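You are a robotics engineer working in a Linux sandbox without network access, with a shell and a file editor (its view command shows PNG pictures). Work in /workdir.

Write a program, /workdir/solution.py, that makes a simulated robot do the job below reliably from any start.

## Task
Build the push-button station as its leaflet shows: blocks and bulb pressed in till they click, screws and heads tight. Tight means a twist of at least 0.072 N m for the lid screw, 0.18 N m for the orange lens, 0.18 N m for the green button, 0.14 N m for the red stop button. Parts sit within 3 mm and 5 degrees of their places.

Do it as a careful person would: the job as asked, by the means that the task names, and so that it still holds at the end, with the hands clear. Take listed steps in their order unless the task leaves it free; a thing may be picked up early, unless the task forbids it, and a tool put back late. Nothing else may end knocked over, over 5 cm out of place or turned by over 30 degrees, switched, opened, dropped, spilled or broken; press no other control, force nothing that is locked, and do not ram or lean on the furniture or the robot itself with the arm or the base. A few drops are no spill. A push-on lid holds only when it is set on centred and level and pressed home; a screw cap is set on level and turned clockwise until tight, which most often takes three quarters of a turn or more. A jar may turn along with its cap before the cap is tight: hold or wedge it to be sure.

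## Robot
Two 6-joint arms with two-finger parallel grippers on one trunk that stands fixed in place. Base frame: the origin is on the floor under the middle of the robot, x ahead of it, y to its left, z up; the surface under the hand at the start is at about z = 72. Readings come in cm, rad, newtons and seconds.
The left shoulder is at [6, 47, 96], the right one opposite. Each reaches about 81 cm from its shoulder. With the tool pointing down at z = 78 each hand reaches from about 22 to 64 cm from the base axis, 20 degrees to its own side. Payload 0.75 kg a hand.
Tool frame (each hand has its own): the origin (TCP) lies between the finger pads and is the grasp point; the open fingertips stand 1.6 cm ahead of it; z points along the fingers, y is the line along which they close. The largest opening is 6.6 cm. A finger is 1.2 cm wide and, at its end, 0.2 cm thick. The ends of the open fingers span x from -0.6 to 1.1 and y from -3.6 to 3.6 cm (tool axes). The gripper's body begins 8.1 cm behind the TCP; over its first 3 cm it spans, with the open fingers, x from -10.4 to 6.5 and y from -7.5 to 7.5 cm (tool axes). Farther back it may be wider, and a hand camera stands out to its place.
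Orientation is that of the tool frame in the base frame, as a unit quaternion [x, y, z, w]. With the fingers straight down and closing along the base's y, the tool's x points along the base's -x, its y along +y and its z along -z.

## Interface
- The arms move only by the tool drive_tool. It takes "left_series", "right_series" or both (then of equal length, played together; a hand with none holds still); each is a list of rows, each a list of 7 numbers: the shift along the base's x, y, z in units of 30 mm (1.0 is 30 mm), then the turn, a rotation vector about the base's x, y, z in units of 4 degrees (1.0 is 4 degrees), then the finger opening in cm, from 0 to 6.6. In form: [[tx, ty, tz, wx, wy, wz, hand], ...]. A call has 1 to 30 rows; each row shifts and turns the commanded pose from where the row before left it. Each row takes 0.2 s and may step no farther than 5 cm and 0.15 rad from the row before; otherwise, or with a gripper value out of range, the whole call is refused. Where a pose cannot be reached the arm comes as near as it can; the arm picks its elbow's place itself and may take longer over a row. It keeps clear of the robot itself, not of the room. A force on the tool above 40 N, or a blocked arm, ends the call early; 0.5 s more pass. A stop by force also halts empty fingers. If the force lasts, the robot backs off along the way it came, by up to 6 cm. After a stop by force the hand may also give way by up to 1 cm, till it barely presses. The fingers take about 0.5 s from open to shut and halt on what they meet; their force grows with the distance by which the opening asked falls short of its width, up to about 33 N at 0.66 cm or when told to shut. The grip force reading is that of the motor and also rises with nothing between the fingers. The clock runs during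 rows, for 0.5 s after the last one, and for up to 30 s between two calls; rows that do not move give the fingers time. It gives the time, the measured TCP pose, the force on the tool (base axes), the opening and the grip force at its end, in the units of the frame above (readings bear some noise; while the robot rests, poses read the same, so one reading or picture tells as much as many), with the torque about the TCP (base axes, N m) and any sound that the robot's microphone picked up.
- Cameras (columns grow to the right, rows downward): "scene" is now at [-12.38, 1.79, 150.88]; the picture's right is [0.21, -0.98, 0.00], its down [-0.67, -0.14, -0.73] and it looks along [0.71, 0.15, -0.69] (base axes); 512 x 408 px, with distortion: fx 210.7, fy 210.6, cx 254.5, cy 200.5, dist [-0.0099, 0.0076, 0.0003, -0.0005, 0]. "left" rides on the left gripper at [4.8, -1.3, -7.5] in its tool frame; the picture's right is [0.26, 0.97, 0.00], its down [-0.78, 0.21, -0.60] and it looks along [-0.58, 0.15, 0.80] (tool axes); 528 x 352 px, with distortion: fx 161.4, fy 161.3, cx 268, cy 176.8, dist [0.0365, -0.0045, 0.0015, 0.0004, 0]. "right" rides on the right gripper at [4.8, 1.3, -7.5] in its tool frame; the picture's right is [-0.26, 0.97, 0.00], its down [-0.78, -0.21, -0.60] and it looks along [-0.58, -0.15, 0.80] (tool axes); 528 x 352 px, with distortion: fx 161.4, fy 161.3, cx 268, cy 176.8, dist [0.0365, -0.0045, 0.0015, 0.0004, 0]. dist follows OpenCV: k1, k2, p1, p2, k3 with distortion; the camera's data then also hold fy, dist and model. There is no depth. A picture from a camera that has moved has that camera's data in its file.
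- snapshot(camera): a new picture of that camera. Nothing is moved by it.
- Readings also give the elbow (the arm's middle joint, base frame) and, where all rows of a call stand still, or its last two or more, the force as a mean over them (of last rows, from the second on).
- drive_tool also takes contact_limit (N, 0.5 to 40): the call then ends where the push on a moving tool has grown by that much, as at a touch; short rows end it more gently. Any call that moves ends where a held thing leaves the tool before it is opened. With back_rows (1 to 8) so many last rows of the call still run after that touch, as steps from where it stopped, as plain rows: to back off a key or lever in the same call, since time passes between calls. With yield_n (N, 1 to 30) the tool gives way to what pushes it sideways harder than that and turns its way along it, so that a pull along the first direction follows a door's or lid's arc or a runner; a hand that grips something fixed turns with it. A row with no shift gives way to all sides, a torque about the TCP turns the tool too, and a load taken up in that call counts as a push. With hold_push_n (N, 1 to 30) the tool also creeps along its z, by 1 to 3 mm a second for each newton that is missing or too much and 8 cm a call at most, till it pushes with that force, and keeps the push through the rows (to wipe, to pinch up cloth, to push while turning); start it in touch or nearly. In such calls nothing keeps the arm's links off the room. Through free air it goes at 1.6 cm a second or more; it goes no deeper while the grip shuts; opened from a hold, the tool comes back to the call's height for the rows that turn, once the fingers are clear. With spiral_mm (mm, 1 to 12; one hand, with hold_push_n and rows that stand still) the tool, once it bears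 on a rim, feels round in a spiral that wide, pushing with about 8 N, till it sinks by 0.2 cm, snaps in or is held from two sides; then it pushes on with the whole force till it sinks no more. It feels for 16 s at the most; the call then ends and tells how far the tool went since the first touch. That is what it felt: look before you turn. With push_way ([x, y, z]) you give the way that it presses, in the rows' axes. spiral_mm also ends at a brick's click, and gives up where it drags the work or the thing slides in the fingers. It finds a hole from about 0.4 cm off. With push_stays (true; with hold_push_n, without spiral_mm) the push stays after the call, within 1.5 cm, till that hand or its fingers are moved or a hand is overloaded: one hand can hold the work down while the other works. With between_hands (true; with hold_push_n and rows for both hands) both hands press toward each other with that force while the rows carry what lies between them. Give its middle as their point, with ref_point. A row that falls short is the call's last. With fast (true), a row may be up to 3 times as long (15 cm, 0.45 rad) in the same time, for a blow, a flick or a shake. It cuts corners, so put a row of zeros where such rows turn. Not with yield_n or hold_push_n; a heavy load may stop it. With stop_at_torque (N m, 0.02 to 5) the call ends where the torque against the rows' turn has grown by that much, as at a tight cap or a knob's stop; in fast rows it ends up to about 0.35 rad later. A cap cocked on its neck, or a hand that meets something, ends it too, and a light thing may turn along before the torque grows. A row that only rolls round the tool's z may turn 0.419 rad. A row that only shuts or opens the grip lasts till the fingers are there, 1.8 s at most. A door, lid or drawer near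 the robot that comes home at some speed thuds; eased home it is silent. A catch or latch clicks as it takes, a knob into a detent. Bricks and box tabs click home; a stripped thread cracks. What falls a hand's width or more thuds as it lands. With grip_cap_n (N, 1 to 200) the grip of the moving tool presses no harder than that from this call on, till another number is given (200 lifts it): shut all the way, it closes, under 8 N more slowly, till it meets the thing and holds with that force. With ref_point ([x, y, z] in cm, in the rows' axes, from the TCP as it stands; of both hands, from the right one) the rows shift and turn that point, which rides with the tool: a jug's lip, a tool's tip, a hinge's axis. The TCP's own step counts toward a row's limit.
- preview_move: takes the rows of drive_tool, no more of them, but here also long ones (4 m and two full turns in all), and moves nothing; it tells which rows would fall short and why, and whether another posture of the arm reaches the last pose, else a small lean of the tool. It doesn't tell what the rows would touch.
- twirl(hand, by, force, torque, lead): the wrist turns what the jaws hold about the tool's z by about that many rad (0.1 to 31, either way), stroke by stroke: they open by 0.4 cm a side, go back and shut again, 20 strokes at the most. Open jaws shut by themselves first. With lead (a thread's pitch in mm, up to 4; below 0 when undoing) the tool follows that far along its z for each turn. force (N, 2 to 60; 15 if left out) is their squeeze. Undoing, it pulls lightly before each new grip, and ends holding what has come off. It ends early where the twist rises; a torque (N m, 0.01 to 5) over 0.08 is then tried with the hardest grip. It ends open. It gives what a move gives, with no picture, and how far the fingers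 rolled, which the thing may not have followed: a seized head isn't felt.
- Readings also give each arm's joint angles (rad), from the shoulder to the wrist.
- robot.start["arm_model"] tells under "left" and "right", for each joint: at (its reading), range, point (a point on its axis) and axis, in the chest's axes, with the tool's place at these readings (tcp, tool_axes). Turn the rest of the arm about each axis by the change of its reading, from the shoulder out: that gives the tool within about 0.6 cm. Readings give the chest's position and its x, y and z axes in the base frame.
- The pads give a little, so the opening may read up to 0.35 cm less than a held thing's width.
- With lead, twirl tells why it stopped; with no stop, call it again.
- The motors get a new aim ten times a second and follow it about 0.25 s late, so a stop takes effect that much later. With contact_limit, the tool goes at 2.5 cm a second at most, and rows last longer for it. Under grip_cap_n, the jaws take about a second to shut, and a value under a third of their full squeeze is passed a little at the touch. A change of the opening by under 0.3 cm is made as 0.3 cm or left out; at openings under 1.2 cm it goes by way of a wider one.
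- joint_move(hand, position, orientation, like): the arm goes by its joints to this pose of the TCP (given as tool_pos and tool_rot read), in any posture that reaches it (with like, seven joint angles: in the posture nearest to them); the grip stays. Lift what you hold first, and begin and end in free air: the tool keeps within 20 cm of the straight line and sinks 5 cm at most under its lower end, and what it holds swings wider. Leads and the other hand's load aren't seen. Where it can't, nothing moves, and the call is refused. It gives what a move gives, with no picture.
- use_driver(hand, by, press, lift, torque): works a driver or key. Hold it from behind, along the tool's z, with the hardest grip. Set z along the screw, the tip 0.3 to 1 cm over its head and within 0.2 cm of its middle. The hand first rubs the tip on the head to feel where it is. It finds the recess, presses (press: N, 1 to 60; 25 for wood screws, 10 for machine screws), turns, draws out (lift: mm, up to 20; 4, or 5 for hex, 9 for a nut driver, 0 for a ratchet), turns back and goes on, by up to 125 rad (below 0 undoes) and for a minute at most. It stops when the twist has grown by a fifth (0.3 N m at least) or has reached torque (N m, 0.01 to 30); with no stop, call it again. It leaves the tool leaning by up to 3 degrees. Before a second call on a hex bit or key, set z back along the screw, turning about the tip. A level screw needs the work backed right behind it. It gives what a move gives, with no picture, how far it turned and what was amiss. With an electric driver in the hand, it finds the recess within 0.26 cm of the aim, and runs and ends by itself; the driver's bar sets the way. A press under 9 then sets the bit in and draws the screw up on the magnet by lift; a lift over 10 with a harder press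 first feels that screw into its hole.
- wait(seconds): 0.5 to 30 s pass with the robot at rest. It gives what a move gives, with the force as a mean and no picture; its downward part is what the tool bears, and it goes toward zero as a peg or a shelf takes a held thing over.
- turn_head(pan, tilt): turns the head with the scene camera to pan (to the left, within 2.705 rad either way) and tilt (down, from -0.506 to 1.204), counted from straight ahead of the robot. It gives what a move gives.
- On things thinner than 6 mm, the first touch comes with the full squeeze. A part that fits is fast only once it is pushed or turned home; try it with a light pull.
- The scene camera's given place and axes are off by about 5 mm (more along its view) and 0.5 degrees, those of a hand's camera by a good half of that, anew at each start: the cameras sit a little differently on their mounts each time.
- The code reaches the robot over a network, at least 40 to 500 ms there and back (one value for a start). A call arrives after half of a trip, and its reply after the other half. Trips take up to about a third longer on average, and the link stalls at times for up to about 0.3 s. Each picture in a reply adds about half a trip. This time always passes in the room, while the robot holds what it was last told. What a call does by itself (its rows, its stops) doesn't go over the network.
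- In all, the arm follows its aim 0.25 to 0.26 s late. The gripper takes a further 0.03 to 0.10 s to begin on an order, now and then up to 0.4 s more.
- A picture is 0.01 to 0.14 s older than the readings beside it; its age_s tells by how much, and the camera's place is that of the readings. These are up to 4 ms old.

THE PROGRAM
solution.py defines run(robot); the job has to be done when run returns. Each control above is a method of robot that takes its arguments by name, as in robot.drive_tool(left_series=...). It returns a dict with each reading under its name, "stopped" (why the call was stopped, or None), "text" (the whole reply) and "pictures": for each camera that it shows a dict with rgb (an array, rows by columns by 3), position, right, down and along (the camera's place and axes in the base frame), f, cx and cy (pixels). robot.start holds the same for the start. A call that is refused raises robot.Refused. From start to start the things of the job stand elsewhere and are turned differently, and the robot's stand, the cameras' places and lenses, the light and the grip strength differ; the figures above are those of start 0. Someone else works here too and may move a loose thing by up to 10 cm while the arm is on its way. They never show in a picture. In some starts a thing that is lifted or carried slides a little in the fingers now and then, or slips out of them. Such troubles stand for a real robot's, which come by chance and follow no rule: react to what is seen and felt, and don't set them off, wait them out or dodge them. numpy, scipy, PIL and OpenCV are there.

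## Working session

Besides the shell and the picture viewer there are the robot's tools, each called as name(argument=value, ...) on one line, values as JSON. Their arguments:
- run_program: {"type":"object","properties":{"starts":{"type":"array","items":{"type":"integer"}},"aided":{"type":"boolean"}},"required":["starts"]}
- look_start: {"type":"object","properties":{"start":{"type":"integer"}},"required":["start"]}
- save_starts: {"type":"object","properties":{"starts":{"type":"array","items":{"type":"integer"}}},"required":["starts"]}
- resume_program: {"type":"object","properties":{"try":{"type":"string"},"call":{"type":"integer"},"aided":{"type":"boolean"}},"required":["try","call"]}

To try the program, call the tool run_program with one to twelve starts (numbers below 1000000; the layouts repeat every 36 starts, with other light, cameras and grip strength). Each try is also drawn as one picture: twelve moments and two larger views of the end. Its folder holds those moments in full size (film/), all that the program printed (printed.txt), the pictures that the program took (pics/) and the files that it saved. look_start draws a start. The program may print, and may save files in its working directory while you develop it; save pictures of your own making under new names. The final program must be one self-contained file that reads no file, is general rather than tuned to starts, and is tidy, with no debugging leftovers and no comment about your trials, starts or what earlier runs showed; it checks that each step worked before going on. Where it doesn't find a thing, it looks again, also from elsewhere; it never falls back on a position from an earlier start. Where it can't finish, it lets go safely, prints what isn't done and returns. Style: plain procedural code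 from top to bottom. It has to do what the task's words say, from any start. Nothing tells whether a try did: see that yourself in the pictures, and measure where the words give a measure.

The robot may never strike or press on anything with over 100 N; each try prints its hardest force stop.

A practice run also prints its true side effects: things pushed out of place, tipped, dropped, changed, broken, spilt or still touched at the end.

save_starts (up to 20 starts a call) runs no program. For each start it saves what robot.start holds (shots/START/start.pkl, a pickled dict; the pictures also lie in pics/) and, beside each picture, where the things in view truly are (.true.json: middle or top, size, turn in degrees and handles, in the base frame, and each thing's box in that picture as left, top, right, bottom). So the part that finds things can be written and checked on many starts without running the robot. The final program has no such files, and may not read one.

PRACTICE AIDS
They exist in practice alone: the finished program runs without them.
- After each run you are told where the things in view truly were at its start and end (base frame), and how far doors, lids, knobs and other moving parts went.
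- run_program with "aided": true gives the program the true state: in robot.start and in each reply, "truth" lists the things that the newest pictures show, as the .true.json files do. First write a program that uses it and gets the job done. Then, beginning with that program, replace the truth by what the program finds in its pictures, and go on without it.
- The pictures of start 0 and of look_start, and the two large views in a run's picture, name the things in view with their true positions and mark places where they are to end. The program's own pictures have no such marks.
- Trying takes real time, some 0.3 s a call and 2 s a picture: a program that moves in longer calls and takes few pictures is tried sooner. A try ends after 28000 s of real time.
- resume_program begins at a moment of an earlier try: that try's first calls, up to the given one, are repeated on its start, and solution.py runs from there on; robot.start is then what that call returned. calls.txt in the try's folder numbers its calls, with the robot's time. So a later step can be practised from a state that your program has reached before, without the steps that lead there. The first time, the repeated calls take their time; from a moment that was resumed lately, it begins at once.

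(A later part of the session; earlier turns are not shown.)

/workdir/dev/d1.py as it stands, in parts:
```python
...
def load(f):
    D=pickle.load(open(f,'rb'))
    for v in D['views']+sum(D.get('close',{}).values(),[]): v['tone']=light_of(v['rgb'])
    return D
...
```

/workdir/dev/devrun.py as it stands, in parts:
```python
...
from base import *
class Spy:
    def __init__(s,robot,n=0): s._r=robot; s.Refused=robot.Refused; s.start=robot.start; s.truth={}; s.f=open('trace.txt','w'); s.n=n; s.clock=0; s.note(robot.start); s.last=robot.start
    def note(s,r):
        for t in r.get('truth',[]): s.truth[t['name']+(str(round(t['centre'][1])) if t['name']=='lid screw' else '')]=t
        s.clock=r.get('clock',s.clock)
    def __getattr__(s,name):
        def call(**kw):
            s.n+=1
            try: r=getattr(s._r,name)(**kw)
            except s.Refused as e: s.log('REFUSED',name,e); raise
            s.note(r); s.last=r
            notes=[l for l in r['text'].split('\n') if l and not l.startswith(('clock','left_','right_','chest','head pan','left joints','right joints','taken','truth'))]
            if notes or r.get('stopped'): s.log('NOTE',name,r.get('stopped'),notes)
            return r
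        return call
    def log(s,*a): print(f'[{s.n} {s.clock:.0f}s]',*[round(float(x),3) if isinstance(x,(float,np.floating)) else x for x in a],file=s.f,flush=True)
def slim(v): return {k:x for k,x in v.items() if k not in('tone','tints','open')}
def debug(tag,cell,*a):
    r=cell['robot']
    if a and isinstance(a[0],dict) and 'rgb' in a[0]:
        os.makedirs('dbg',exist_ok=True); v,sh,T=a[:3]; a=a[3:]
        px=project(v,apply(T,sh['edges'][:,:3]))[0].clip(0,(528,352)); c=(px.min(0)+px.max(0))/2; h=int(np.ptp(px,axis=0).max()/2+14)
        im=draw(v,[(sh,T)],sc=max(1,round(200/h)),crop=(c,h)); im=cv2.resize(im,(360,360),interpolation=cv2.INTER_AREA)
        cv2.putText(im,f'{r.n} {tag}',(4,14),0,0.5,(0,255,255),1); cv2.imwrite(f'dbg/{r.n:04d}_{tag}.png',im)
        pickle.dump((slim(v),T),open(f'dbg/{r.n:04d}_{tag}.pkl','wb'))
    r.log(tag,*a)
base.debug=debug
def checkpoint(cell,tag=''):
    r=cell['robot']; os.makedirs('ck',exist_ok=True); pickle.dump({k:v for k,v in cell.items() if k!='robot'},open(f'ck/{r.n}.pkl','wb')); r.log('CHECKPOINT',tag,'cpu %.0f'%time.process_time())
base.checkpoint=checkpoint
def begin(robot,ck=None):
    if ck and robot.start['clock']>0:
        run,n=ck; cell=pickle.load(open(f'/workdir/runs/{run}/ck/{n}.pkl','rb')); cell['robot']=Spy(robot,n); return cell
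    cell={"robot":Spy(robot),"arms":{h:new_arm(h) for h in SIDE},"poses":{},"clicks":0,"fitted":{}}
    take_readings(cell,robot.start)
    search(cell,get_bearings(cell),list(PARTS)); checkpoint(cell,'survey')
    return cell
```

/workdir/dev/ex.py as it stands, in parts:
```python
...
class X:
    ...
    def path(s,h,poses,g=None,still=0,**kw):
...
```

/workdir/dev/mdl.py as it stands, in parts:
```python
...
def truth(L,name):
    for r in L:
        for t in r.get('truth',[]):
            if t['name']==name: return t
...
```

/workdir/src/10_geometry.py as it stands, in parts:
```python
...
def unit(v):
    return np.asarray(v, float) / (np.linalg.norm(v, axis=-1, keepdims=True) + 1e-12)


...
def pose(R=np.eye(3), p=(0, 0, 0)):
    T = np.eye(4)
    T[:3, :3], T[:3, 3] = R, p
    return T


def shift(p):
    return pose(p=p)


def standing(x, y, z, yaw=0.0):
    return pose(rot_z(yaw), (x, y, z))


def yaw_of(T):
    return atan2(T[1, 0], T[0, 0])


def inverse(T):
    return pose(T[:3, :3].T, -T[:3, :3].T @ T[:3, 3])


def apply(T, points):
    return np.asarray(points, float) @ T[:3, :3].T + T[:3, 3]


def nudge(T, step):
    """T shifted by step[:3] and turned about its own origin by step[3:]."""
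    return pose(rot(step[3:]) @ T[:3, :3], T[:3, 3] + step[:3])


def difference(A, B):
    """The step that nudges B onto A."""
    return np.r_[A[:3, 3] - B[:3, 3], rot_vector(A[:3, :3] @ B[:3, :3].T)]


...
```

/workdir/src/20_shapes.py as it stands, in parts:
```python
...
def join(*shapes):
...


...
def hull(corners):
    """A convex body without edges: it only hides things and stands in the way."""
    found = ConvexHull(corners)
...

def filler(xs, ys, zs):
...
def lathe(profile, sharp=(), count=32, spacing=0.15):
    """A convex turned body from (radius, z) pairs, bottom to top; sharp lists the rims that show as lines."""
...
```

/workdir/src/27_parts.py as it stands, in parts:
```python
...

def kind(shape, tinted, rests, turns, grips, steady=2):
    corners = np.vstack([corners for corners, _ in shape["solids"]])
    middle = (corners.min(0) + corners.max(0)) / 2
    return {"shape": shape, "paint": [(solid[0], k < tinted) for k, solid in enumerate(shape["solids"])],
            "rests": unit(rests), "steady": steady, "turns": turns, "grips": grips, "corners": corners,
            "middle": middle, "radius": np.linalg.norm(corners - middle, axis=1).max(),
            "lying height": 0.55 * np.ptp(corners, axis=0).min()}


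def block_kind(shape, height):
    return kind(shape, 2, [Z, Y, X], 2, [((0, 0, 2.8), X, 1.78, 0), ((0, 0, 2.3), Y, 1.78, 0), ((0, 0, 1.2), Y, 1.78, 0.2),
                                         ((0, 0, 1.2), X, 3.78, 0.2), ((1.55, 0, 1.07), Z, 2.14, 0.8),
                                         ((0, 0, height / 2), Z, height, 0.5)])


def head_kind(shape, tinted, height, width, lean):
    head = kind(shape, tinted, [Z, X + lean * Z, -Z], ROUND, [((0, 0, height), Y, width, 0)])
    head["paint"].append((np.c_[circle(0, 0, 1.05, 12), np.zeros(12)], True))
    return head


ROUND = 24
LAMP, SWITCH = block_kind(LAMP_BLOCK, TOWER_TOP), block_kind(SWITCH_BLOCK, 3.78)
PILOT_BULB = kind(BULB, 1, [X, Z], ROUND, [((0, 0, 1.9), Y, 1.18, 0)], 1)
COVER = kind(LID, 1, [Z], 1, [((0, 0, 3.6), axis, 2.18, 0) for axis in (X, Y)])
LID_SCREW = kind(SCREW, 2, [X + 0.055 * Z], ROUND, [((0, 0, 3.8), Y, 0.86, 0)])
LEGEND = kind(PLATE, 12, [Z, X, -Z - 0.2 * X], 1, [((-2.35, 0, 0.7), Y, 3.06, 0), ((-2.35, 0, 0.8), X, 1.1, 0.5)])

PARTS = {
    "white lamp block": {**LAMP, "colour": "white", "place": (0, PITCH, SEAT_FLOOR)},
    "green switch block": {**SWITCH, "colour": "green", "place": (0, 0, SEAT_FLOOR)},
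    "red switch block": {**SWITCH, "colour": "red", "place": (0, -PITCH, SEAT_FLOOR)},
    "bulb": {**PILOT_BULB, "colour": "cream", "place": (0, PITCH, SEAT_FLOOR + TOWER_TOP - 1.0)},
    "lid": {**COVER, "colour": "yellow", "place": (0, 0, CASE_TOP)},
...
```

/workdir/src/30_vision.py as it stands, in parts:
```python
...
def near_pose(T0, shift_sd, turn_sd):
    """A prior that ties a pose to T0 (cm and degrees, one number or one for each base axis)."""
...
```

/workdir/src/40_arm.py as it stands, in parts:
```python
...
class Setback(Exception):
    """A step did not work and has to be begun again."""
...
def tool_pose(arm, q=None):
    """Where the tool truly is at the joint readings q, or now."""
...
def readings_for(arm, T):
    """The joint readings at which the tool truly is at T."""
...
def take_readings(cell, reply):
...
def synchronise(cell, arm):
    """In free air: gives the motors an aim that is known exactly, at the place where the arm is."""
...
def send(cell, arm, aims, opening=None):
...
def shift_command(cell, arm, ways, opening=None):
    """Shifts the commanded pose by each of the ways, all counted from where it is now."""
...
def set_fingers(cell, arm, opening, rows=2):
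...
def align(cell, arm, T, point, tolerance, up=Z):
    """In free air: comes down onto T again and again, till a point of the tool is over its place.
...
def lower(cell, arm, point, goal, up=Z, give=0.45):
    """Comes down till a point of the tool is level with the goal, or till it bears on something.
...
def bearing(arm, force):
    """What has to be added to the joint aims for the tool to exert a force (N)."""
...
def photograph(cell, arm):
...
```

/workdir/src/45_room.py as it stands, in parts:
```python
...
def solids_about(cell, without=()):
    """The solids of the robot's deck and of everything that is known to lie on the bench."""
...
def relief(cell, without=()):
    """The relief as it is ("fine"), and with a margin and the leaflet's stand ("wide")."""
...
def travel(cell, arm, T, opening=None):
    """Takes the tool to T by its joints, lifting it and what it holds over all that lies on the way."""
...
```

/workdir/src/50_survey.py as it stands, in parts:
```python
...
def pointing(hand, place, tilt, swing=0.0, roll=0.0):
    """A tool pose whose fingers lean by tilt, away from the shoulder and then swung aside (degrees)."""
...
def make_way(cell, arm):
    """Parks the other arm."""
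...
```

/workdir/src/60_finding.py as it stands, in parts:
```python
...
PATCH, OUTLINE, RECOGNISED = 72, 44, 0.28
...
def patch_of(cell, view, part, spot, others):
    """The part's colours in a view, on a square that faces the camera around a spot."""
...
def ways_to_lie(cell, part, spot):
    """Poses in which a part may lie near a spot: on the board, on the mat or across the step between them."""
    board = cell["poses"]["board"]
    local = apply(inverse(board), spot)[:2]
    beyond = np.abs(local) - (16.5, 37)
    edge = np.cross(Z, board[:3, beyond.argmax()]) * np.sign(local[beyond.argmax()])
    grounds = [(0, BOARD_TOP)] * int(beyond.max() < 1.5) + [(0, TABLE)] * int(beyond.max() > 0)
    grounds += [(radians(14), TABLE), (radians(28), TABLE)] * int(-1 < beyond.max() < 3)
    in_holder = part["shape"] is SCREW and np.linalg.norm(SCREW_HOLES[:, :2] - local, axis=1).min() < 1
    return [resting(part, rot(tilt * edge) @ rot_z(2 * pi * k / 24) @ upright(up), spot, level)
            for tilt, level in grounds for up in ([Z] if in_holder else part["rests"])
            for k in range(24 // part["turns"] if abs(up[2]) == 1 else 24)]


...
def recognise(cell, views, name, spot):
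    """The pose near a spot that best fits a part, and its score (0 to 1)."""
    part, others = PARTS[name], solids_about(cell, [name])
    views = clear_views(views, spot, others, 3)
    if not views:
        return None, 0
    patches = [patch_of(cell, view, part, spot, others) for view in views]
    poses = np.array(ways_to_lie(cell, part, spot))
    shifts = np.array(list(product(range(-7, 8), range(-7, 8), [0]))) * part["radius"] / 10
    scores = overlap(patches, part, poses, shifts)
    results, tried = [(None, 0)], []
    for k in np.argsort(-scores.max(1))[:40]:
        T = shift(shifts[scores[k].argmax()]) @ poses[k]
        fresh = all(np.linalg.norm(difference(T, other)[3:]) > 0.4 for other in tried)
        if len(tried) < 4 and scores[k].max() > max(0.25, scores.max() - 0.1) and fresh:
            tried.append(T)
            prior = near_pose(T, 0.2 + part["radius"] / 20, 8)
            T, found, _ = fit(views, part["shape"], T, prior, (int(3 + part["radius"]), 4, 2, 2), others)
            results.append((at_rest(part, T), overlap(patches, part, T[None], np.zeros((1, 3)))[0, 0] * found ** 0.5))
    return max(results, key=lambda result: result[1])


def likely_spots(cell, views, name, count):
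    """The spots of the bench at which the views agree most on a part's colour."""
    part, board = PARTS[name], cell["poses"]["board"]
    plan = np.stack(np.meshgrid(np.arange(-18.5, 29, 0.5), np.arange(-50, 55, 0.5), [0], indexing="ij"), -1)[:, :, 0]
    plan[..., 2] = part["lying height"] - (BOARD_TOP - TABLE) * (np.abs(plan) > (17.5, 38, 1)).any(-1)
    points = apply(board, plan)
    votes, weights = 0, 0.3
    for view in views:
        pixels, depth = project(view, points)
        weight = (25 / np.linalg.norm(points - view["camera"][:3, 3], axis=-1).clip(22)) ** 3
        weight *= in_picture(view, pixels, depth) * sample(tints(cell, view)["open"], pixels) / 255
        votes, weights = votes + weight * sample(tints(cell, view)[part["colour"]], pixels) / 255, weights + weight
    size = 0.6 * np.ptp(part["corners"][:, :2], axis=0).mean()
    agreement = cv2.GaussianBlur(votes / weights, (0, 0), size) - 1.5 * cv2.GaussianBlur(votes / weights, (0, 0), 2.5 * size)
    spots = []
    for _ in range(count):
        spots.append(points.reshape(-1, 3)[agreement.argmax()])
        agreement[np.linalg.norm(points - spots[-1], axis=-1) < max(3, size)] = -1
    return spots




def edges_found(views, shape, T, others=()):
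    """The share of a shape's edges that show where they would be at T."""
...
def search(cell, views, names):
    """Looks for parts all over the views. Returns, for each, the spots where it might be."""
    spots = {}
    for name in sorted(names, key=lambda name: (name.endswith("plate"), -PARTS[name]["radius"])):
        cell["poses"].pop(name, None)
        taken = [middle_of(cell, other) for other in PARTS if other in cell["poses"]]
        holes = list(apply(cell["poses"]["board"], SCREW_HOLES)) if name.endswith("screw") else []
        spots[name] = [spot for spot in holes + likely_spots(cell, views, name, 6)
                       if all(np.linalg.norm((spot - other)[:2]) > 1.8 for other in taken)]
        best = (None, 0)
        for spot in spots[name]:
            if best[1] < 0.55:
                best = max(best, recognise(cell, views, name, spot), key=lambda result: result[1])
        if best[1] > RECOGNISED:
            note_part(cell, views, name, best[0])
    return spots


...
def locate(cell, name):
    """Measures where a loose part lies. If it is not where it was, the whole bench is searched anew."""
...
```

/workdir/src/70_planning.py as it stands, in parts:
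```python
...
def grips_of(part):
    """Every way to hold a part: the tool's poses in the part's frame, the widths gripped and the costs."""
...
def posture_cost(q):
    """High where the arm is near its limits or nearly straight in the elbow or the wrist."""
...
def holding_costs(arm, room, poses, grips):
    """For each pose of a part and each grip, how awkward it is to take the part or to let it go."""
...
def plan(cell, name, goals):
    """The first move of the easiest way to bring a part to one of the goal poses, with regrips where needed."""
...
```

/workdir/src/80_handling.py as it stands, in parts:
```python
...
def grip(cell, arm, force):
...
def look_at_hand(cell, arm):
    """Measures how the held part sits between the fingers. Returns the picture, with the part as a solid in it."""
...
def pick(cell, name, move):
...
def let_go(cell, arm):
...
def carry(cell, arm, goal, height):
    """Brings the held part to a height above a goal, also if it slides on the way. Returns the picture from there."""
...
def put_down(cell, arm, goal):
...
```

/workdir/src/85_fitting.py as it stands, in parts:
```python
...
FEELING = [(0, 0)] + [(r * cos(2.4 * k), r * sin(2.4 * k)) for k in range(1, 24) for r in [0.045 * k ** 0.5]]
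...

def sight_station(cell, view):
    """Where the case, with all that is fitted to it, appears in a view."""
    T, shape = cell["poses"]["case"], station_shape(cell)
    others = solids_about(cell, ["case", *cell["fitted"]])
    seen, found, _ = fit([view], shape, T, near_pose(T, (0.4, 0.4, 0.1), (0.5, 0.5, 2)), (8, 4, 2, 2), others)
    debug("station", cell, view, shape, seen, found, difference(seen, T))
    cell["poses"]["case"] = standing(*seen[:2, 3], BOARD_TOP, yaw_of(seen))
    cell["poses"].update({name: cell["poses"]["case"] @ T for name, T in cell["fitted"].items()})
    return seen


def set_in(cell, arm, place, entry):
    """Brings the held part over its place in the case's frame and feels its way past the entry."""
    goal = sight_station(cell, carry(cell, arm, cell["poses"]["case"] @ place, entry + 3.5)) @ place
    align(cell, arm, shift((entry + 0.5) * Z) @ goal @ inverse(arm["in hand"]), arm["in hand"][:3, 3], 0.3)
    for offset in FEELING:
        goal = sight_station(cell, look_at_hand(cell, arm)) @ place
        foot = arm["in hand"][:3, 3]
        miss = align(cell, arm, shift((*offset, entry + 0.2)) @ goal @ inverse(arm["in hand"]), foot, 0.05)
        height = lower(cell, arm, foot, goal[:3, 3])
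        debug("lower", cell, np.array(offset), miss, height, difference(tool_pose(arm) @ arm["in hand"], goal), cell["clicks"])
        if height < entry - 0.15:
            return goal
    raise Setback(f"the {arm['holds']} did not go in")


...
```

View /workdir/v/a.png

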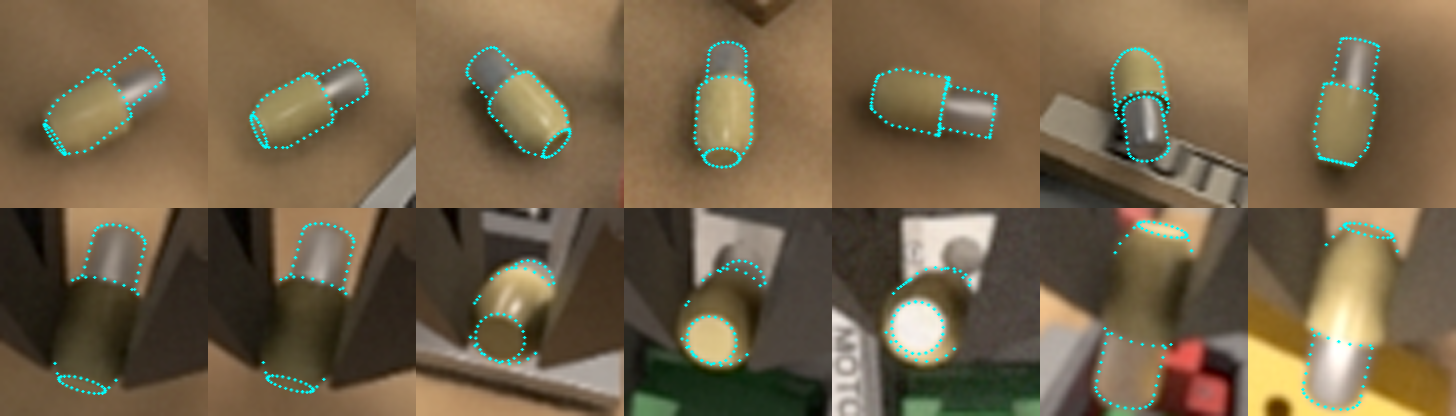

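```bash
cd /workdir && python - <<'E'
p='src/25_kit.py'; s=open(p).read()
a=s.index('BULB = '); b=s.index('SCREW = ')
s=s[:a]+'BULB = join(lathe([(0.6, 1.05), (0.59, 2.13), (0.36, 2.56)], (0, 2), 24), lathe([(0.44, 0), (0.44, 1.05)], (), 24))\n'+s[b:]
open(p,'w').write(s)
p='dev/devrun.py'; s=open(p).read()
s=s.replace('''    if ck and robot.start['clock']>0:
        run,n=ck; cell=pickle.load(open(f'/workdir/runs/{run}/ck/{n}.pkl','rb')); cell['robot']=Spy(robot,n); return cell
''','''    if robot.start['clock']>0:
        start=os.getcwd().split('_')[-1]; best=None
        for f in sorted(glob.glob(f'/workdir/runs/*_{start}/ck/*.pkl')):
            run=os.path.dirname(os.path.dirname(f)); n=int(os.path.basename(f)[:-4])
            if not os.path.exists(run+'/calls.txt'): continue
            t=[float(l.split()[1]) for l in open(run+'/calls.txt') if l.split()[0]==str(n)]
            if t and (best is None or abs(t[0]-robot.start['clock'])<=best[0]): best=(abs(t[0]-robot.start['clock']),f,n)
        cell=pickle.load(open(best[1],'rb')); cell['robot']=Spy(robot,best[2]); cell['robot'].log('RESUMED',best); return cell
''')
open(p,'w').write(s)
E
cat > solution.py <<'E'
import sys; sys.path.insert(0,'/workdir/dev')
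from devrun import *
def run(robot):
    cell=begin(robot); arm=cell['arms']['left']; place=cell['place']; entry=1.0; R=cell['robot']
    goal = sight_station(cell, carry(cell, arm, cell["poses"]["case"] @ place, entry + 2.5)) @ place
    foot=arm['in hand'][:3,3]
    miss=align(cell, arm, shift((0.1,0.1,entry + 0.2)) @ goal @ inverse(arm["in hand"]), foot, 0.06)
    st=lambda t: debug(t,cell,difference(tool_pose(arm)@arm['in hand'],goal),arm['force'],cell['clicks'])
    def tr(): photograph(cell,arm); debug('truth',cell,np.array(R.truth['pilot bulb']['centre'])-R.truth['white lamp block']['centre'],R.truth['pilot bulb']['tilt'])
    st('aligned'); tr()
    take_readings(cell,R.drive_tool(left_series=[[0]*7]*10,hold_push_n=12,spiral_mm=4,push_way=[0,0,-1])); st('spiral'); tr()
    take_readings(cell,R.drive_tool(left_series=[[0]*7]*10,hold_push_n=20,push_way=[0,0,-1])); st('push'); tr()
E
```

```text
(no output)
```

resume_program(try="018_start7", call=246, aided=true)

```text
start 7: the program ran to its end; ended at 495 s after 9 calls; force stops 0; side effects: pb bulb is still touched; picture: runs/019_start7/film.png
truly, at the start (base frame, cm): station lid middle [33.0, 7.3, 74.8], turned 83.0 degrees; white legend plate middle [53.8, 38.9, 73.3], turned 160.0 degrees; black legend plate middle [42.6, 29.0, 73.3], turned -90.0 degrees; red legend plate middle [42.6, 35.5, 73.3], turned -90.0 degrees; white lamp block middle [43.3, 22.5, 74.5], turned -90.0 degrees; green switch block middle [55.7, 1.6, 73.8], turned 165.0 degrees; red switch block middle [58.0, 11.3, 73.8], turned 0.0 degrees; pilot bulb middle [31.0, 31.1, 73.5], turned -8.0 degrees; lid screw middle [42.3, -11.8, 74.9], turned -90.0 degrees; lid screw middle [42.3, -16.2, 74.9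], turned -90.0 degrees; orange lens middle [38.7, -33.4, 73.8], turned -96.0 degrees; green button middle [30.1, -29.6, 73.8], turned 162.0 degrees; red stop button middle [26.5, -17.6, 74.3], turned -2.0 degrees; station case middle [45.3, 5.0, 74.8], turned -90.0 degrees; button kit board middle [41.3, 5.0, 73.6], turned -90.0 degrees; red screwdriver middle [50.3, -19.5, 74.4], turned 90.0 degrees
truly, at the end (base frame, cm): station lid middle [33.0, 7.3, 74.8], turned 83.0 degrees; white legend plate middle [53.8, 38.9, 73.3], turned 160.0 degrees; black legend plate middle [42.6, 29.0, 73.3], turned -90.0 degrees; red legend plate middle [42.6, 35.5, 73.3], turned -90.0 degrees; white lamp block middle [45.1, 9.7, 75.7], turned -90.0 degrees; green switch block middle [45.1, 5.1, 75.9], turned 91.0 degrees; red switch block middle [45.2, 0.5, 75.9], turned 90.0 degrees; pilot bulb middle [45.1, 9.6, 77.7], turned 104.0 degrees; lid screw middle [42.3, -11.8, 74.9], turned -90.0 degrees; lid screw middle [42.3, -16.2, 74.9], turned -90.0 degrees; orange lens middle [38.7, -33.4, 73.8], turned -96.0 degrees; green button middle [30.1, -29.6, 73.8], turned 161.0 degrees; red stop button middle [26.5, -17.6, 74.3], turned -2.0 degrees; station case middle [45.1, 5.1, 74.8], turned -89.0 degrees; button kit board middle [41.3, 5.0, 73.6], turned -90.0 degrees; red screwdriver middle [50.3, -19.5, 74.4], turned 90.0 degrees
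```

```bash
cd /workdir && ls -d runs/019*; cut -c1-330 runs/019*/trace.txt; tail -3 runs/019*/calls.txt
```

```text
runs/019_start7
[246 461s] RESUMED (0.0, '/workdir/runs/018_start7/ck/246.pkl', 246)
[248 468s] hand 0.538 0.538 [ 0.035  0.012  0.069  0.003 -0.056  0.001] 1.06
[248 468s] station 0.777 [ 0.066 -0.042 -0.042 -0.    -0.    -0.001]
[250 473s] aligned [ 0.107  0.164  1.139 -0.001  0.001 -0.003] [0.  0.1 1.6] 3
[251 473s] truth [0.1 0.1 3. ] 1
[252 491s] NOTE drive_tool stopped in row 10 (left hand): it sank and bears again, or is held from two sides; the commanded pose is now the measured one ['the left tool went since the first touch: [-0.27, 0.17, -0.8]', 'heard: snap', 'stopped in row 10 (left hand): it sank and bears again, or is held from two sides; the commande
[252 491s] spiral [-0.194  0.12   0.216 -0.032 -0.011  0.018] [-0.59  0.35  8.5 ] 4
[253 491s] truth [0.  0.  2.1] 2
[254 494s] push [-0.102 -0.203 -0.065 -0.066 -0.016  0.011] [-8.78  8.88 16.35] 4
[255 494s] truth [ 0.  -0.1  2. ] 4
253 491.2 s snapshot
254 494.1 s drive_tool
255 494.3 s snapshot
```

```bash
cd /workdir && cat > solution.py <<'E'
import sys; sys.path.insert(0,'/workdir/dev')
from devrun import *
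def run(robot):
    cell=begin(robot); arm=cell['arms']['left']; place=cell['place']; entry=1.0; R=cell['robot']
    st=lambda t: debug(t,cell,difference(tool_pose(arm)@arm['in hand'],goal),arm['force'],cell['clicks'])
    def tr(): photograph(cell,arm); debug('truth',cell,np.array(R.truth['pilot bulb']['centre'])-R.truth['white lamp block']['centre'],R.truth['pilot bulb']['tilt'])
    for off in ((.15,0),(0,.15),(-.15,0),(0,-.15),(.2,.2),(-.2,-.2)):
        goal = sight_station(cell, carry(cell, arm, cell["poses"]["case"] @ place, entry + 2.5)) @ place
        foot=arm['in hand'][:3,3]
        miss=align(cell, arm, shift((*off,entry + 0.2)) @ goal @ inverse(arm["in hand"]), foot, 0.06)
        st('aligned')
        take_readings(cell,R.drive_tool(left_series=[[0]*7]*3,hold_push_n=3,spiral_mm=3,push_way=[0,0,-1])); st('spiral'); tr()
        if cell['clicks']>3: break
        arm['aim'],arm['synced']=arm['q'].copy(),False
        shift_command(cell,arm,[k*Z for k in (.5,1,1.5,2.5,4)])
E
```

```text
(no output)
```

resume_program(try="018_start7", call=246, aided=true)

```text
start 7: the program ran to its end; ended at 634 s after 52 calls; force stops 0; side effects: pb bulb is still touched; picture: runs/020_start7/film.png
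truly, at the start (base frame, cm): station lid middle [33.0, 7.3, 74.8], turned 83.0 degrees; white legend plate middle [53.8, 38.9, 73.3], turned 160.0 degrees; black legend plate middle [42.6, 29.0, 73.3], turned -90.0 degrees; red legend plate middle [42.6, 35.5, 73.3], turned -90.0 degrees; white lamp block middle [43.3, 22.5, 74.5], turned -90.0 degrees; green switch block middle [55.7, 1.6, 73.8], turned 165.0 degrees; red switch block middle [58.0, 11.3, 73.8], turned 0.0 degrees; pilot bulb middle [31.0, 31.1, 73.5], turned -8.0 degrees; lid screw middle [42.3, -11.8, 74.9], turned -90.0 degrees; lid screw middle [42.3, -16.2, 74.9], turned -90.0 degrees; orange lens middle [38.7, -33.4, 73.8], turned -96.0 degrees; green button middle [30.1, -29.6, 73.8], turned 162.0 degrees; red stop button middle [26.5, -17.6, 74.3], turned -2.0 degrees; station case middle [45.3, 5.0, 74.8], turned -90.0 degrees; button kit board middle [41.3, 5.0, 73.6], turned -90.0 degrees; red screwdriver middle [50.3, -19.5, 74.4], turned 90.0 degrees
truly, at the end (base frame, cm): station lid middle [32.9, 7.3, 74.8], turned 84.0 degrees; white legend plate middle [53.8, 38.9, 73.3], turned 160.0 degrees; black legend plate middle [42.6, 29.0, 73.3], turned -90.0 degrees; red legend plate middle [42.6, 35.5, 73.3], turned -90.0 degrees; white lamp block middle [42.8, 11.6, 75.7], turned -84.0 degrees; green switch block middle [43.4, 7.0, 75.9], turned 97.0 degrees; red switch block middle [43.9, 2.4, 75.9], turned 97.0 degrees; pilot bulb middle [43.2, 11.5, 80.9], turned 106.0 degrees; lid screw middle [42.3, -11.8, 74.9], turned -90.0 degrees; lid screw middle [42.3, -16.2, 74.9], turned -90.0 degrees; orange lens middle [38.7, -33.4, 73.8], turned -96.0 degrees; green button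 middle [30.1, -29.6, 73.8], turned 161.0 degrees; red stop button middle [26.5, -17.6, 74.3], turned -2.0 degrees; station case middle [43.4, 7.0, 74.8], turned -83.0 degrees; button kit board middle [41.3, 5.0, 73.6], turned -90.0 degrees; button station leaflet middle [75.6, -2.5, 85.3], turned -93.0 degrees
```

```bash
cd /workdir && grep -v station runs/020*/trace.txt | sed 's/the commanded pose is now the measured one//g; s/stopped in row . (left hand)://g' | cut -c1-200
```

```text
[246 461s] RESUMED (0.0, '/workdir/runs/018_start7/ck/246.pkl', 246)
[248 468s] hand 0.575 0.575 [ 0.124  0.008  0.115 -0.005 -0.049 -0.006] 1.06
[250 473s] aligned [ 0.154 -0.024  1.203  0.003  0.003 -0.001] [-0.1 -1.1  0.8] 3
[251 490s] NOTE drive_tool  it sank and bears again, or is held from two sides;  ['the left tool went since the first touch: [-0.22, -0.04, -0.42]', ' it sank and bears again, or is held from two side
[251 490s] spiral [-0.002 -0.153  0.738 -0.008  0.004  0.014] [ 1.25 -0.27  4.86] 3
[252 490s] truth [ 0.1 -0.1  2.5] 5
[256 494s] hand 0.558 0.558 [-0.035  0.009  0.041 -0.004 -0.042 -0.003] 1.06
[258 500s] aligned [ 0.026  0.205  1.096 -0.    -0.001 -0.004] [ 0.4 -0.1  0.7] 3
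[259 511s] NOTE drive_tool  it sank and bears again, or is held from two sides;  ['the left tool went since the first touch: [-0.01, 0.01, -0.34]', ' it sank and bears again, or is held from two sides
[259 511s] spiral [-0.002  0.112  0.757 -0.016  0.004 -0.037] [-0.84 -1.9   4.23] 3
[260 511s] truth [0.  0.1 2.6] 4
[264 515s] hand 0.588 0.588 [0.03  0.002 0.002 0.003 0.058 0.004] 1.06
[266 521s] aligned [-0.092 -0.01   1.226 -0.006  0.    -0.002] [-1.9  0.8  1.2] 3
[267 538s] NOTE drive_tool None ['the left tool went since the first touch: [0.06, 0.2, -0.35]']
[267 538s] spiral [ 0.022  0.092  0.657 -0.026 -0.016  0.004] [-0.85  0.56  4.68] 3
[268 538s] truth [0.  0.1 2.5] 4
[272 543s] hand 0.589 0.589 [0.031 0.002 0.05  0.012 0.075 0.013] 1.06
[278 558s] aligned [ 0.051 -0.105  1.2    0.002  0.001 -0.   ] [-1.   0.2  1.9] 3
[279 574s] NOTE drive_tool  it sank and bears again, or is held from two sides;  ['the left tool went since the first touch: [0.02, -0.06, -0.41]', ' it sank and bears again, or is held from two sides
[279 574s] spiral [ 0.059 -0.225  0.612 -0.012  0.003  0.002] [0.04 0.62 4.53] 3
[280 574s] truth [ 0.  -0.1  2.5] 5
[284 579s] hand 0.586 0.586 [-0.008  0.    -0.059 -0.007 -0.096 -0.008] 1.06
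[287 587s] aligned [ 0.189  0.173  1.269 -0.007 -0.001 -0.002] [-0.7  0.7  1.1] 3
[288 604s] NOTE drive_tool None ['the left tool went since the first touch: [-0.3, -0.39, -0.33]']
[288 604s] spiral [-0.023 -0.293  0.717 -0.025 -0.016  0.022] [0.3  1.13 4.43] 3
[289 604s] truth [ 0.  -0.2  2.6] 6
[293 609s] hand 0.559 0.559 [-0.023  0.005 -0.005 -0.003 -0.076 -0.002] 1.06
[295 615s] aligned [-0.172 -0.21   1.243 -0.005 -0.004 -0.001] [-0.9  0.4  0.4] 3
[296 632s] NOTE drive_tool None ['the left tool went since the first touch: [-0.21, 0.46, -0.48]']
[296 632s] spiral [-0.393  0.154  0.575 -0.029 -0.009 -0.014] [-0.52 -0.12  4.45] 3
[297 632s] truth [0.  0.  2.5] 1
```

```bash
cd /workdir && python - <<'E'
p='src/27_parts.py'; s=open(p).read()
s=s.replace('SEAT_FLOOR + TOWER_TOP - 1.0','SEAT_FLOOR + TOWER_TOP - 0.85')
s=s.replace('def kind(shape, tinted, rests, turns, grips, steady=2):','def kind(shape, tinted, rests, turns, entry, grips, steady=2):')
s=s.replace('"turns": turns, "grips": grips,','"turns": turns, "entry": entry, "grips": grips,')
s=s.replace('[Z, Y, X], 2, [','[Z, Y, X], 2, 0.43, [').replace('-Z], ROUND, [((0, 0, height)','-Z], ROUND, 0.8, [((0, 0, height)')
s=s.replace('[X, Z], ROUND, [((0, 0, 1.9)','[X, Z], ROUND, 0.85, [((0, 0, 1.75)').replace('[Z], 1, [((0, 0, 3.6), axis, 2.18, 0) for axis in (X, Y)]','[Z], 1, 0.39, [((0, 0, 3.6), axis, 2.18, 0) for axis in (X, Y)]')
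s=s.replace('[X + 0.055 * Z], ROUND, [','[X + 0.055 * Z], ROUND, 3.65, [').replace('-Z - 0.2 * X], 1, [','-Z - 0.2 * X], 1, 0.98, [')
s=s.replace('\nPARTS = {','STATION = kind(CASE, 0, [Z], 1, 0, [((0, y, 2.6), X, 5.8, 0) for y in (-7, 7)])\n\nPARTS = {')
open(p,'w').write(s)

p='src/60_finding.py'; s=open(p).read()
s=s.replace('''    in_holder = part["shape"] is SCREW and np.linalg.norm(SCREW_HOLES[:, :2] - local, axis=1).min() < 1
''','').replace('for up in ([Z] if in_holder else part["rests"])','for up in part["rests"]')
s=s.replace('''    patches = [patch_of(''','''    for hole in apply(cell["poses"]["board"], SCREW_HOLES):
        if part["shape"] is SCREW and np.linalg.norm((hole - spot)[:2]) < 1:
            T = standing(*hole[:2], BOARD_TOP)
            T, found, _ = fit(views, SCREW, T, near_pose(T, (0.15, 0.15, 0.05), 0.5), (4, 3, 2), others)
            return T, found
    patches = [patch_of(''')
s=s.replace('    return spots\n\n\n\n\n','    return spots\n\n\n')
s=s.replace('''    cell["poses"].pop(name, None)
    if score > RECOGNISED:
        note''','''    cell["poses"].pop(name, None)
    debug("inspect", cell, views[1], PARTS[name]["shape"], shift(spot) if T is None else T, name, score, spot, dump=views)
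    if score > RECOGNISED:
        note''')
open(p,'w').write(s)

p='dev/devrun.py'; s=open(p).read()
s=s.replace("def debug(tag,cell,*a):","def debug(tag,cell,*a,dump=None):")
s=s.replace("    r.log(tag,*a)\n","    if dump: os.makedirs('dbg',exist_ok=True); pickle.dump(([slim(v) for v in dump],{k:v for k,v in cell.items() if k!='robot'},a,r.truth),open(f'dbg/{r.n:04d}_{tag}_all.pkl','wb'))\n    r.log(tag,*a)\n")
s=s.replace("'cpu %.0f'%time.process_time())","'cpu %.0f real %.0f'%(time.process_time(),os.times().elapsed-T0))").replace("class Spy:","T0=os.times().elapsed\nclass Spy:")
open(p,'w').write(s)

p='src/85_fitting.py'; s=open(p).read()
a=s.index('def set_in')
s=s[:a]+'''def height_over(arm, goal):
    return (tool_pose(arm) @ arm["in hand"])[2, 3] - goal[2, 3]


def feel_round(cell, arm):
    """Lets the held part seek its hole under a light push."""
    rows = {arm["hand"] + "_series": [[0] * 6 + [arm["opening"]]] * 3}
    take_readings(cell, cell["robot"].drive_tool(**rows, hold_push_n=3, spiral_mm=3, push_way=[0, 0, -1]))
    arm["aim"], arm["synced"] = arm["q"].copy(), False


def set_in(cell, arm, place):
    """Brings the held part over its place in the case's frame and feels its way past the entry."""
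    entry = PARTS[arm["holds"]]["entry"]
    for offset in FEELING[:4]:
        goal = sight_station(cell, carry(cell, arm, cell["poses"]["case"] @ place, entry + 3)) @ place
        align(cell, arm, shift((entry + 0.5) * Z) @ goal @ inverse(arm["in hand"]), arm["in hand"][:3, 3], 0.3)
        goal = sight_station(cell, look_at_hand(cell, arm)) @ place
        foot = arm["in hand"][:3, 3]
        miss = align(cell, arm, shift((*offset, entry + 0.2)) @ goal @ inverse(arm["in hand"]), foot, 0.05)
        height = lower(cell, arm, foot, goal[:3, 3], give=0.3)
        debug("lower", cell, np.array(offset), miss, entry - height, difference(tool_pose(arm) @ arm["in hand"], goal), arm["force"])
        if height > entry - 0.27:
            synchronise(cell, arm)
            feel_round(cell, arm)
            height = height_over(arm, goal)
            debug("felt", cell, entry - height, difference(tool_pose(arm) @ arm["in hand"], goal), arm["force"])
        synchronise(cell, arm)
        if height < entry - 0.2:
            return goal
        shift_command(cell, arm, [k * Z for k in (0.5, 1, 2, 3)])
    raise Setback(f"the {arm['holds']} did not go in")


def press(cell, arm, goal, most):
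    aim = arm["aim"]
    clicks = cell["clicks"]
    for force in range(8, most + 8, 4):
        send(cell, arm, [aim + bearing(arm, -force * Z)] * 2)
        debug("press", cell, force, difference(tool_pose(arm) @ arm["in hand"], goal), arm["force"], cell["clicks"])
        if cell["clicks"] > clicks or np.linalg.norm(arm["force"]) > most:
            break
    synchronise(cell, arm)


def fetch(cell, name, goals):
    """Gets a part into a hand in a grip that suits one of the goals. Returns the arm and that goal."""
    for _ in range(6):
        locate(cell, name)
        move = plan(cell, name, goals)
        debug('PLAN',cell,name,move['arm']['hand'],move['final'],move['cost'],move['width'],(move['from']@move['grip'])[:3,2],(move['to']@move['grip'])[:3,2])
        pick(cell, name, move)
        if move["final"]:
            return move["arm"], move["to"]
        put_down(cell, move["arm"], move["to"])
    raise Setback(f"no good grip on the {name} was found")


def install(cell, name):
    part = PARTS[name]
    arm, goal = fetch(cell, name, [cell["poses"]["case"] @ shift(part["place"])])
    cell["place"] = place = inverse(cell["poses"]["case"]) @ goal
    checkpoint(cell, "held")
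    clicks = cell["clicks"]
    goal = set_in(cell, arm, place)
    if name.endswith(("block", "bulb")):
        if cell["clicks"] == clicks:
            press(cell, arm, goal, 32)
        if cell["clicks"] == clicks:
            raise Setback(f"the {name} did not click")
    let_go(cell, arm)
    cell["fitted"][name] = place
'''
open(p,'w').write(s)
E
cat > src/87_station.py <<'E'
# ---------------------------------------------------------------- moving the station

def upright_cost(arm, spots):
    """How awkward it is for an arm to stand its hand upright over each of some spots."""
    T = np.tile(pose(DOWN), (*spots.shape[:-1], 1, 1))
    T[..., :3, 3] = spots
    return posture_cost(readings_for(arm, T) * (1, 1, 1, 1, 1, 0))


def lane(start, end, margin):
    """The room that the case sweeps as it slides between two poses."""
    corners = filler((-5.5 - margin, 5.5 + margin), (-11.5 - margin, 11.5 + margin), (-1, 3))["solids"][0][0]
    return hull(np.vstack([apply(start, corners), apply(end, corners)]))


def within(shape, points):
    return any(((points @ planes[:, :3].T + planes[:, 3]).max(1) < 0).any() for _, planes in shape["solids"])


def in_the_way(cell, end):
    swept = lane(cell["poses"]["case"], end, 1.5)
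    return [name for name, T in cell["poses"].items()
            if name in PARTS and name not in cell["fitted"] and within(swept, apply(T, PARTS[name]["corners"]))]


def berth(cell):
    """A free place on the board where upright hands reach all that has to be screwed on."""
    board, case = cell["poses"]["board"], cell["poses"]["case"]
    axes = np.array([(0, y, 7.5) for y in (-SCREW_SPAN, -PITCH, 0, PITCH, SCREW_SPAN)])
    fixtures = apply(board, np.vstack([corners for corners, _ in FIXTURES["solids"][1:]]))

    def cost(T):
        reach = np.min([upright_cost(arm, apply(T, axes)) for arm in cell["arms"].values()], axis=0).max()
        return (4 * reach + 0.3 * len(in_the_way(cell, T)) + 0.02 * np.linalg.norm(T[:3, 3] - case[:3, 3])
                + 100 * within(lane(case, T, 0.7), fixtures))

    return min((board @ shift((x, y, 0)) for x in range(-8, 5) for y in range(-9, 10)), key=cost)


def slide_case(cell, goal):
    """Takes the case by one end and slides it to a goal."""
    start, grips = cell["poses"]["case"], grips_of(STATION)
    room = relief(cell, ["case", *cell["fitted"]])
    outward = np.where(grips[0][:, 1, 3] * grips[0][:, 1, 2] < -1, grips[2], np.inf)
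    costs = np.array([holding_costs(arm, room, np.array([start, goal]), grips).sum(0) + outward for arm in cell["arms"].values()])
    hand, best = np.unravel_index(costs.argmin(), costs.shape)
    arm, hold = list(cell["arms"].values())[hand], grips[0][best]
    make_way(cell, arm)
    travel(cell, arm, start @ hold @ shift(-7 * Z), 6.6)
    start = sight_station(cell, photograph(cell, arm))
    T = start @ hold
    align(cell, arm, T @ shift(-5 * Z), TIPS, 0.1, -T[:3, 2])
    lower(cell, arm, TIPS, apply(T, TIPS), -T[:3, 2], 0.8)
    grip(cell, arm, 200)
    debug("casegrip", cell, arm["hand"], costs.min(), arm["gap"], T[:3, 2], difference(tool_pose(arm), T))
    hold = inverse(start) @ tool_pose(arm)
    target = goal @ hold
    for _ in range(4):
        step = difference(goal @ hold, tool_pose(arm))
        debug("slide", cell, step, arm["force"])
        if np.linalg.norm(step[:2]) < 0.7:
            break
        here, count = tool_pose(arm), int(np.linalg.norm(step[:3]) / 0.5) + 2
        path = [readings_for(arm, nudge(here, step * (k + 1) / count)) for k in range(count)]
        pull = bearing(arm, 3 * unit(step[:3] * (1, 1, 0)))
        send(cell, arm, [q + sag(arm["hand"], q) + pull for q in path])
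    synchronise(cell, arm)
    T = tool_pose(arm)
    move_station(cell, T @ inverse(hold))
    set_fingers(cell, arm, 6.6, 3)
    shift_command(cell, arm, [-k * T[:3, 2] for k in range(1, 8)])
    sight_station(cell, photograph(cell, arm))
E
python - <<'E'
p='/workdir/src/85_fitting.py'; s=open(p).read()
s=s.replace('''    cell["poses"]["case"] = standing(*seen[:2, 3], BOARD_TOP, yaw_of(seen))
    cell["poses"].update({name: cell["poses"]["case"] @ T for name, T in cell["fitted"].items()})
    return seen
''','''    move_station(cell, seen)
    return seen
''').replace('def sight_station','''def move_station(cell, T):
    case = standing(*T[:2, 3], BOARD_TOP, yaw_of(T))
    cell["poses"].update({name: case @ place for name, place in cell["fitted"].items()}, case=case)


def sight_station''')
open(p,'w').write(s)
E
cat > solution.py <<'E'
import sys; sys.path.insert(0,'/workdir/dev')
from devrun import *
def run(robot):
    cell=begin(robot)
    try:
      for name in list(PARTS)[:5]:
        if name not in cell['fitted']: install(cell,name); checkpoint(cell,name)
      b=berth(cell); debug('berth',cell,b[:3,3],in_the_way(cell,b))
      slide_case(cell,b); checkpoint(cell,'berth')
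    except Setback as e: debug('SETBACK',cell,e); print(e)
E
cat > dev/t.sh <<'E'
#!/bin/bash
# t.sh run [pattern] [width]
grep -E "${2:-.}" /workdir/runs/$1/trace.txt | sed -E "s/; the commanded pose is now the measured one//g; s/stopped in row [0-9]+ \((left|right) hand\)://g; s/ +/ /g; s/\[ /[/g; s/ \]/]/g; s/([ [-])0\./\1./g; s/, ' it sank.*//; s/NOTE drive_tool (None )?//" | cut -c1-${3:-170}
E
chmod +x dev/t.sh; grep CHECK runs/018_start{7,1,0}/trace.txt | grep "red sw"
```

```text
runs/018_start7/trace.txt:[203 389s] CHECKPOINT red switch block cpu 31
runs/018_start1/trace.txt:[284 550s] CHECKPOINT red switch block cpu 43
runs/018_start0/trace.txt:[227 413s] CHECKPOINT red switch block cpu 41
```

resume_program(try="018_start7", call=203, aided=true)

```text
start 7: the program ran to its end; ended at 616 s after 117 calls; force stops 0; side effects: none; picture: runs/021_start7/film.png
truly, at the start (base frame, cm): station lid middle [33.0, 7.3, 74.8], turned 83.0 degrees; white legend plate middle [53.8, 38.9, 73.3], turned 160.0 degrees; black legend plate middle [42.6, 29.0, 73.3], turned -90.0 degrees; red legend plate middle [42.6, 35.5, 73.3], turned -90.0 degrees; white lamp block middle [43.3, 22.5, 74.5], turned -90.0 degrees; green switch block middle [55.7, 1.6, 73.8], turned 165.0 degrees; red switch block middle [58.0, 11.3, 73.8], turned 0.0 degrees; pilot bulb middle [31.0, 31.1, 73.5], turned -8.0 degrees; lid screw middle [42.3, -11.8, 74.9], turned -90.0 degrees; lid screw middle [42.3, -16.2, 74.9], turned -90.0 degrees; orange lens middle [38.7, -33.4, 73.8], turned -96.0 degrees; green button middle [30.1, -29.6, 73.8], turned 162.0 degrees; red stop button middle [26.5, -17.6, 74.3], turned -2.0 degrees; station case middle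 [45.3, 5.0, 74.8], turned -90.0 degrees; button kit board middle [41.3, 5.0, 73.6], turned -90.0 degrees; red screwdriver middle [50.3, -19.5, 74.4], turned 90.0 degrees
truly, at the end (base frame, cm): station lid middle [38.1, 3.5, 78.3], turned -86.0 degrees; white legend plate middle [53.4, 38.9, 73.3], turned 161.0 degrees; black legend plate middle [42.2, 28.9, 73.3], turned -90.0 degrees; red legend plate middle [42.2, 35.4, 73.3], turned -90.0 degrees; lid screw middle [42.0, -11.9, 74.9], turned -90.0 degrees; lid screw middle [42.0, -16.3, 74.9], turned -90.0 degrees; orange lens middle [38.6, -33.5, 73.8], turned -94.0 degrees; green button middle [29.8, -29.7, 73.8], turned 162.0 degrees; red stop button middle [26.2, -17.7, 74.3], turned -2.0 degrees; station case middle [38.1, 3.5, 74.8], turned -86.0 degrees; button kit board middle [40.9, 4.9, 73.6], turned -90.0 degrees; red screwdriver middle [50.0, -19.6, 74.4], turned 90.0 degrees; button station leaflet middle [75.6, -2.5, 85.3], turned -93.0 degrees
```

```bash
cd /workdir && dev/t.sh 021_start7 | grep -v -E " (station|hover|down) "
```

```text
[203 389s] RESUMED (0.0, '/workdir/runs/018_start7/ck/203.pkl', 203)
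[209 401s] inspect bulb .502 [31.188 30.778 73.495]
[209 401s] PLAN bulb left False 3.364 1.18 [-.145 .15 -.978] [. .174 -.985]
[217 416s] grip 1.06 1.18 [-.135 -.021 .018 -.002 -.001 -.001]
[219 417s] hand .506 .506 [-.015 .003 -.006 .001 . -.01] 1.06
[221 420s] hand .619 .619 [-.001 -.007 -.001 -. -.001 .005] 1.06
[224 426s] put .006
[232 441s] inspect bulb .578 [42.103 22.071 73.406]
[232 441s] PLAN bulb left True 1.727 1.18 [-.008 -.643 -.766] [-.003 -.766 -.643]
[239 452s] grip 1.06 1.18 [.094 -.046 .051 .002 .002 -.003]
[241 453s] hand .536 .536 [-.088 .001 .061 -.001 .018 -.001] 1.06
[241 453s] CHECKPOINT held cpu 5 real 388
[243 460s] hand .584 .584 [.041 -.005 -.001 .005 -.025 .006] 1.06
[245 464s] hand .627 .627 [.01 .013 -.018 -.013 .005 -.014] 1.06
[249 471s] lower [0 0] [-.017 .013 -.025] .218 [.033 -.075 .632 -.009 -.004 .001] [-2.4 3. 6.6]
[251 490s] ['the left tool went since the first touch: [-.14, .43, -.21]']
[251 490s] felt .393 [-.147 .288 .457 -.038 -.011 -.012] [-1.35 .05 4.44]
[253 492s] press 8 [-.126 .275 .449 -.038 -.012 -.011] [-1.4 2. 8.5] 3
[254 493s] press 12 [-.125 .281 .448 -.038 -.012 -.011] [-1. .6 10.3] 3
[255 494s] press 16 [-.088 .267 .358 -.036 -.014 -.009] [-1.1 .8 14.3] 3
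[256 495s] press 20 [-.102 .276 .332 -.035 -.012 -.007] [-1.1 .8 18.5] 3
[257 496s] ['heard: snap']
[257 496s] press 24 [-.107 .285 -.074 -.025 -.014 -.003] [1.7 -2.8 16.7] 4
[260 500s] CHECKPOINT bulb cpu 6 real 498
[266 513s] inspect lid .762 [33.053 7.136 74.777]
[266 513s] PLAN lid left True .122 2.18 [.023 .172 -.985] [-.001 -.174 -.985]
[278 536s] grip 2.07 2.18 [.045 -.093 -.094 -.005 -.002 .]
[280 538s] hand .792 .792 [.061 .006 .228 .001 .003 -.008] 2.05
[280 538s] CHECKPOINT held cpu 7 real 528
[282 544s] hand .754 .754 [.003 -. -.004 .002 .001 -.001] 2.05
[284 547s] hand .762 .762 [-.002 -.002 .004 .004 . -.] 2.05
[291 560s] lower [0 0] [.009 .042 -.057] .165 [.078 -.086 .225 -.008 -.004 .003] [.1 . 4.2]
[293 579s] ['the left tool went since the first touch: [-.07, .54, -.3]']
[293 579s] felt .439 [.066 .2 -.049 -.018 -.018 -.005] [.12 .46 3.63]
[296 583s] CHECKPOINT lid cpu 8 real 612
[296 583s] berth [37.284 2.774 72.899] []
[314 605s] casegrip left .043 5.79 [-. -.177 -.984] [-.173 .435 -.117 -.004 -.001 .01]
[314 605s] slide [-7.805 -2.172 .039 .003 . -.005] [-.38 2.62 3.72]
[315 609s] slide [-1.403 -.907 .305 -.003 . -.042] [10.1 2.2 -1.1]
[316 611s] slide [-.527 -.364 .303 -.003 -.006 -.025] [5.6 1.2 -4.7]
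[320 616s] CHECKPOINT berth cpu 9 real 693
```

```bash
cd /workdir && head -2 runs/021_start7/calls.txt; tail -2 runs/021_start7/calls.txt; cat > solution.py <<'E'
import sys; sys.path.insert(0,'/workdir/dev')
from devrun import *
def explore(cell,name,tip,width,torque,lead):
    R=cell['robot']; part=PARTS[name]; spot=cell['poses'][name][:3,3]
    arm=min(cell['arms'].values(),key=lambda a:upright_cost(a,np.array([*spot[:2],81.]))); hand=arm['hand']
    def tr(tag):
        v=photograph(cell,arm); ts=[t for t in R.last['truth'] if np.linalg.norm((t['centre']-spot)[:2])<1.5]
        T=cell['poses'][name]; T2,f,_=fit([v],part['shape'],T,near_pose(T,(.1,.1,.3),2),(6,3,2),solids_about(cell,[name]))
        debug(tag,cell,v,part['shape'],T2,f,[(t['name'],t['centre'],t['yaw'],t['tilt']) for t in ts if t['name'][:4]!='stat'],T2[2,3]-BOARD_TOP-part['place'][2],tool_pose(arm)[:3,3]-T2[:3,3],arm['q'][5],arm['moment'][2],arm['force'],arm['gap']); return T2
    make_way(cell,arm)
    travel(cell,arm,pointing(hand,spot+(tip+1.6+4)*Z,0),6.6)
    goal=sight_station(cell,photograph(cell,arm))@shift(part['place']); cell['poses'][name]=shift(.4*Z)@goal; P=tr('seen')
    for k in range(6):
        T=pointing(hand,np.array([*goal[:2,3],P[2,3]+tip+1.6]),0)
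        arm['opening']=width+1.0
        align(cell,arm,shift(.5*Z)@T,np.zeros(3),.07); lower(cell,arm,np.zeros(3),T[:3,3]); tr('before')
        if k==0: checkpoint(cell,'twirl')
        r=R.twirl(hand=hand,by=4.7,force=15,torque=torque,lead=lead); take_readings(cell,r); tr('after')
        synchronise(cell,arm); shift_command(cell,arm,[Z,2*Z]); travel(cell,arm,shift(3*Z)@T,6.6); cell['poses'][name]=P=tr('seen')
        if r['stopped']: break
def run(robot):
    cell=begin(robot); checkpoint(cell,'begin')
    try:
      for name,hole in zip(('left screw','right screw'),apply(cell['poses']['board'],SCREW_HOLES)): cell['poses'][name]=standing(hole[0]-.35,hole[1]-.1,BOARD_TOP)
      cell['poses']['board'][:2,3]-=(.35,.1)
      for name in ['right screw','black plate','green button']:
        install(cell,name); checkpoint(cell,name)
        if 'screw' in name: explore(cell,name,3.7,.86,.1,1)
        if 'button' in name: explore(cell,name,.9,3,.2,1.5)
    except Setback as e: debug('SETBACK',cell,e); print(e)
E
```

```text
1 0.9 s joint_move
2 4.5 s drive_tool
319 615.7 s drive_tool
320 615.9 s snapshot
```

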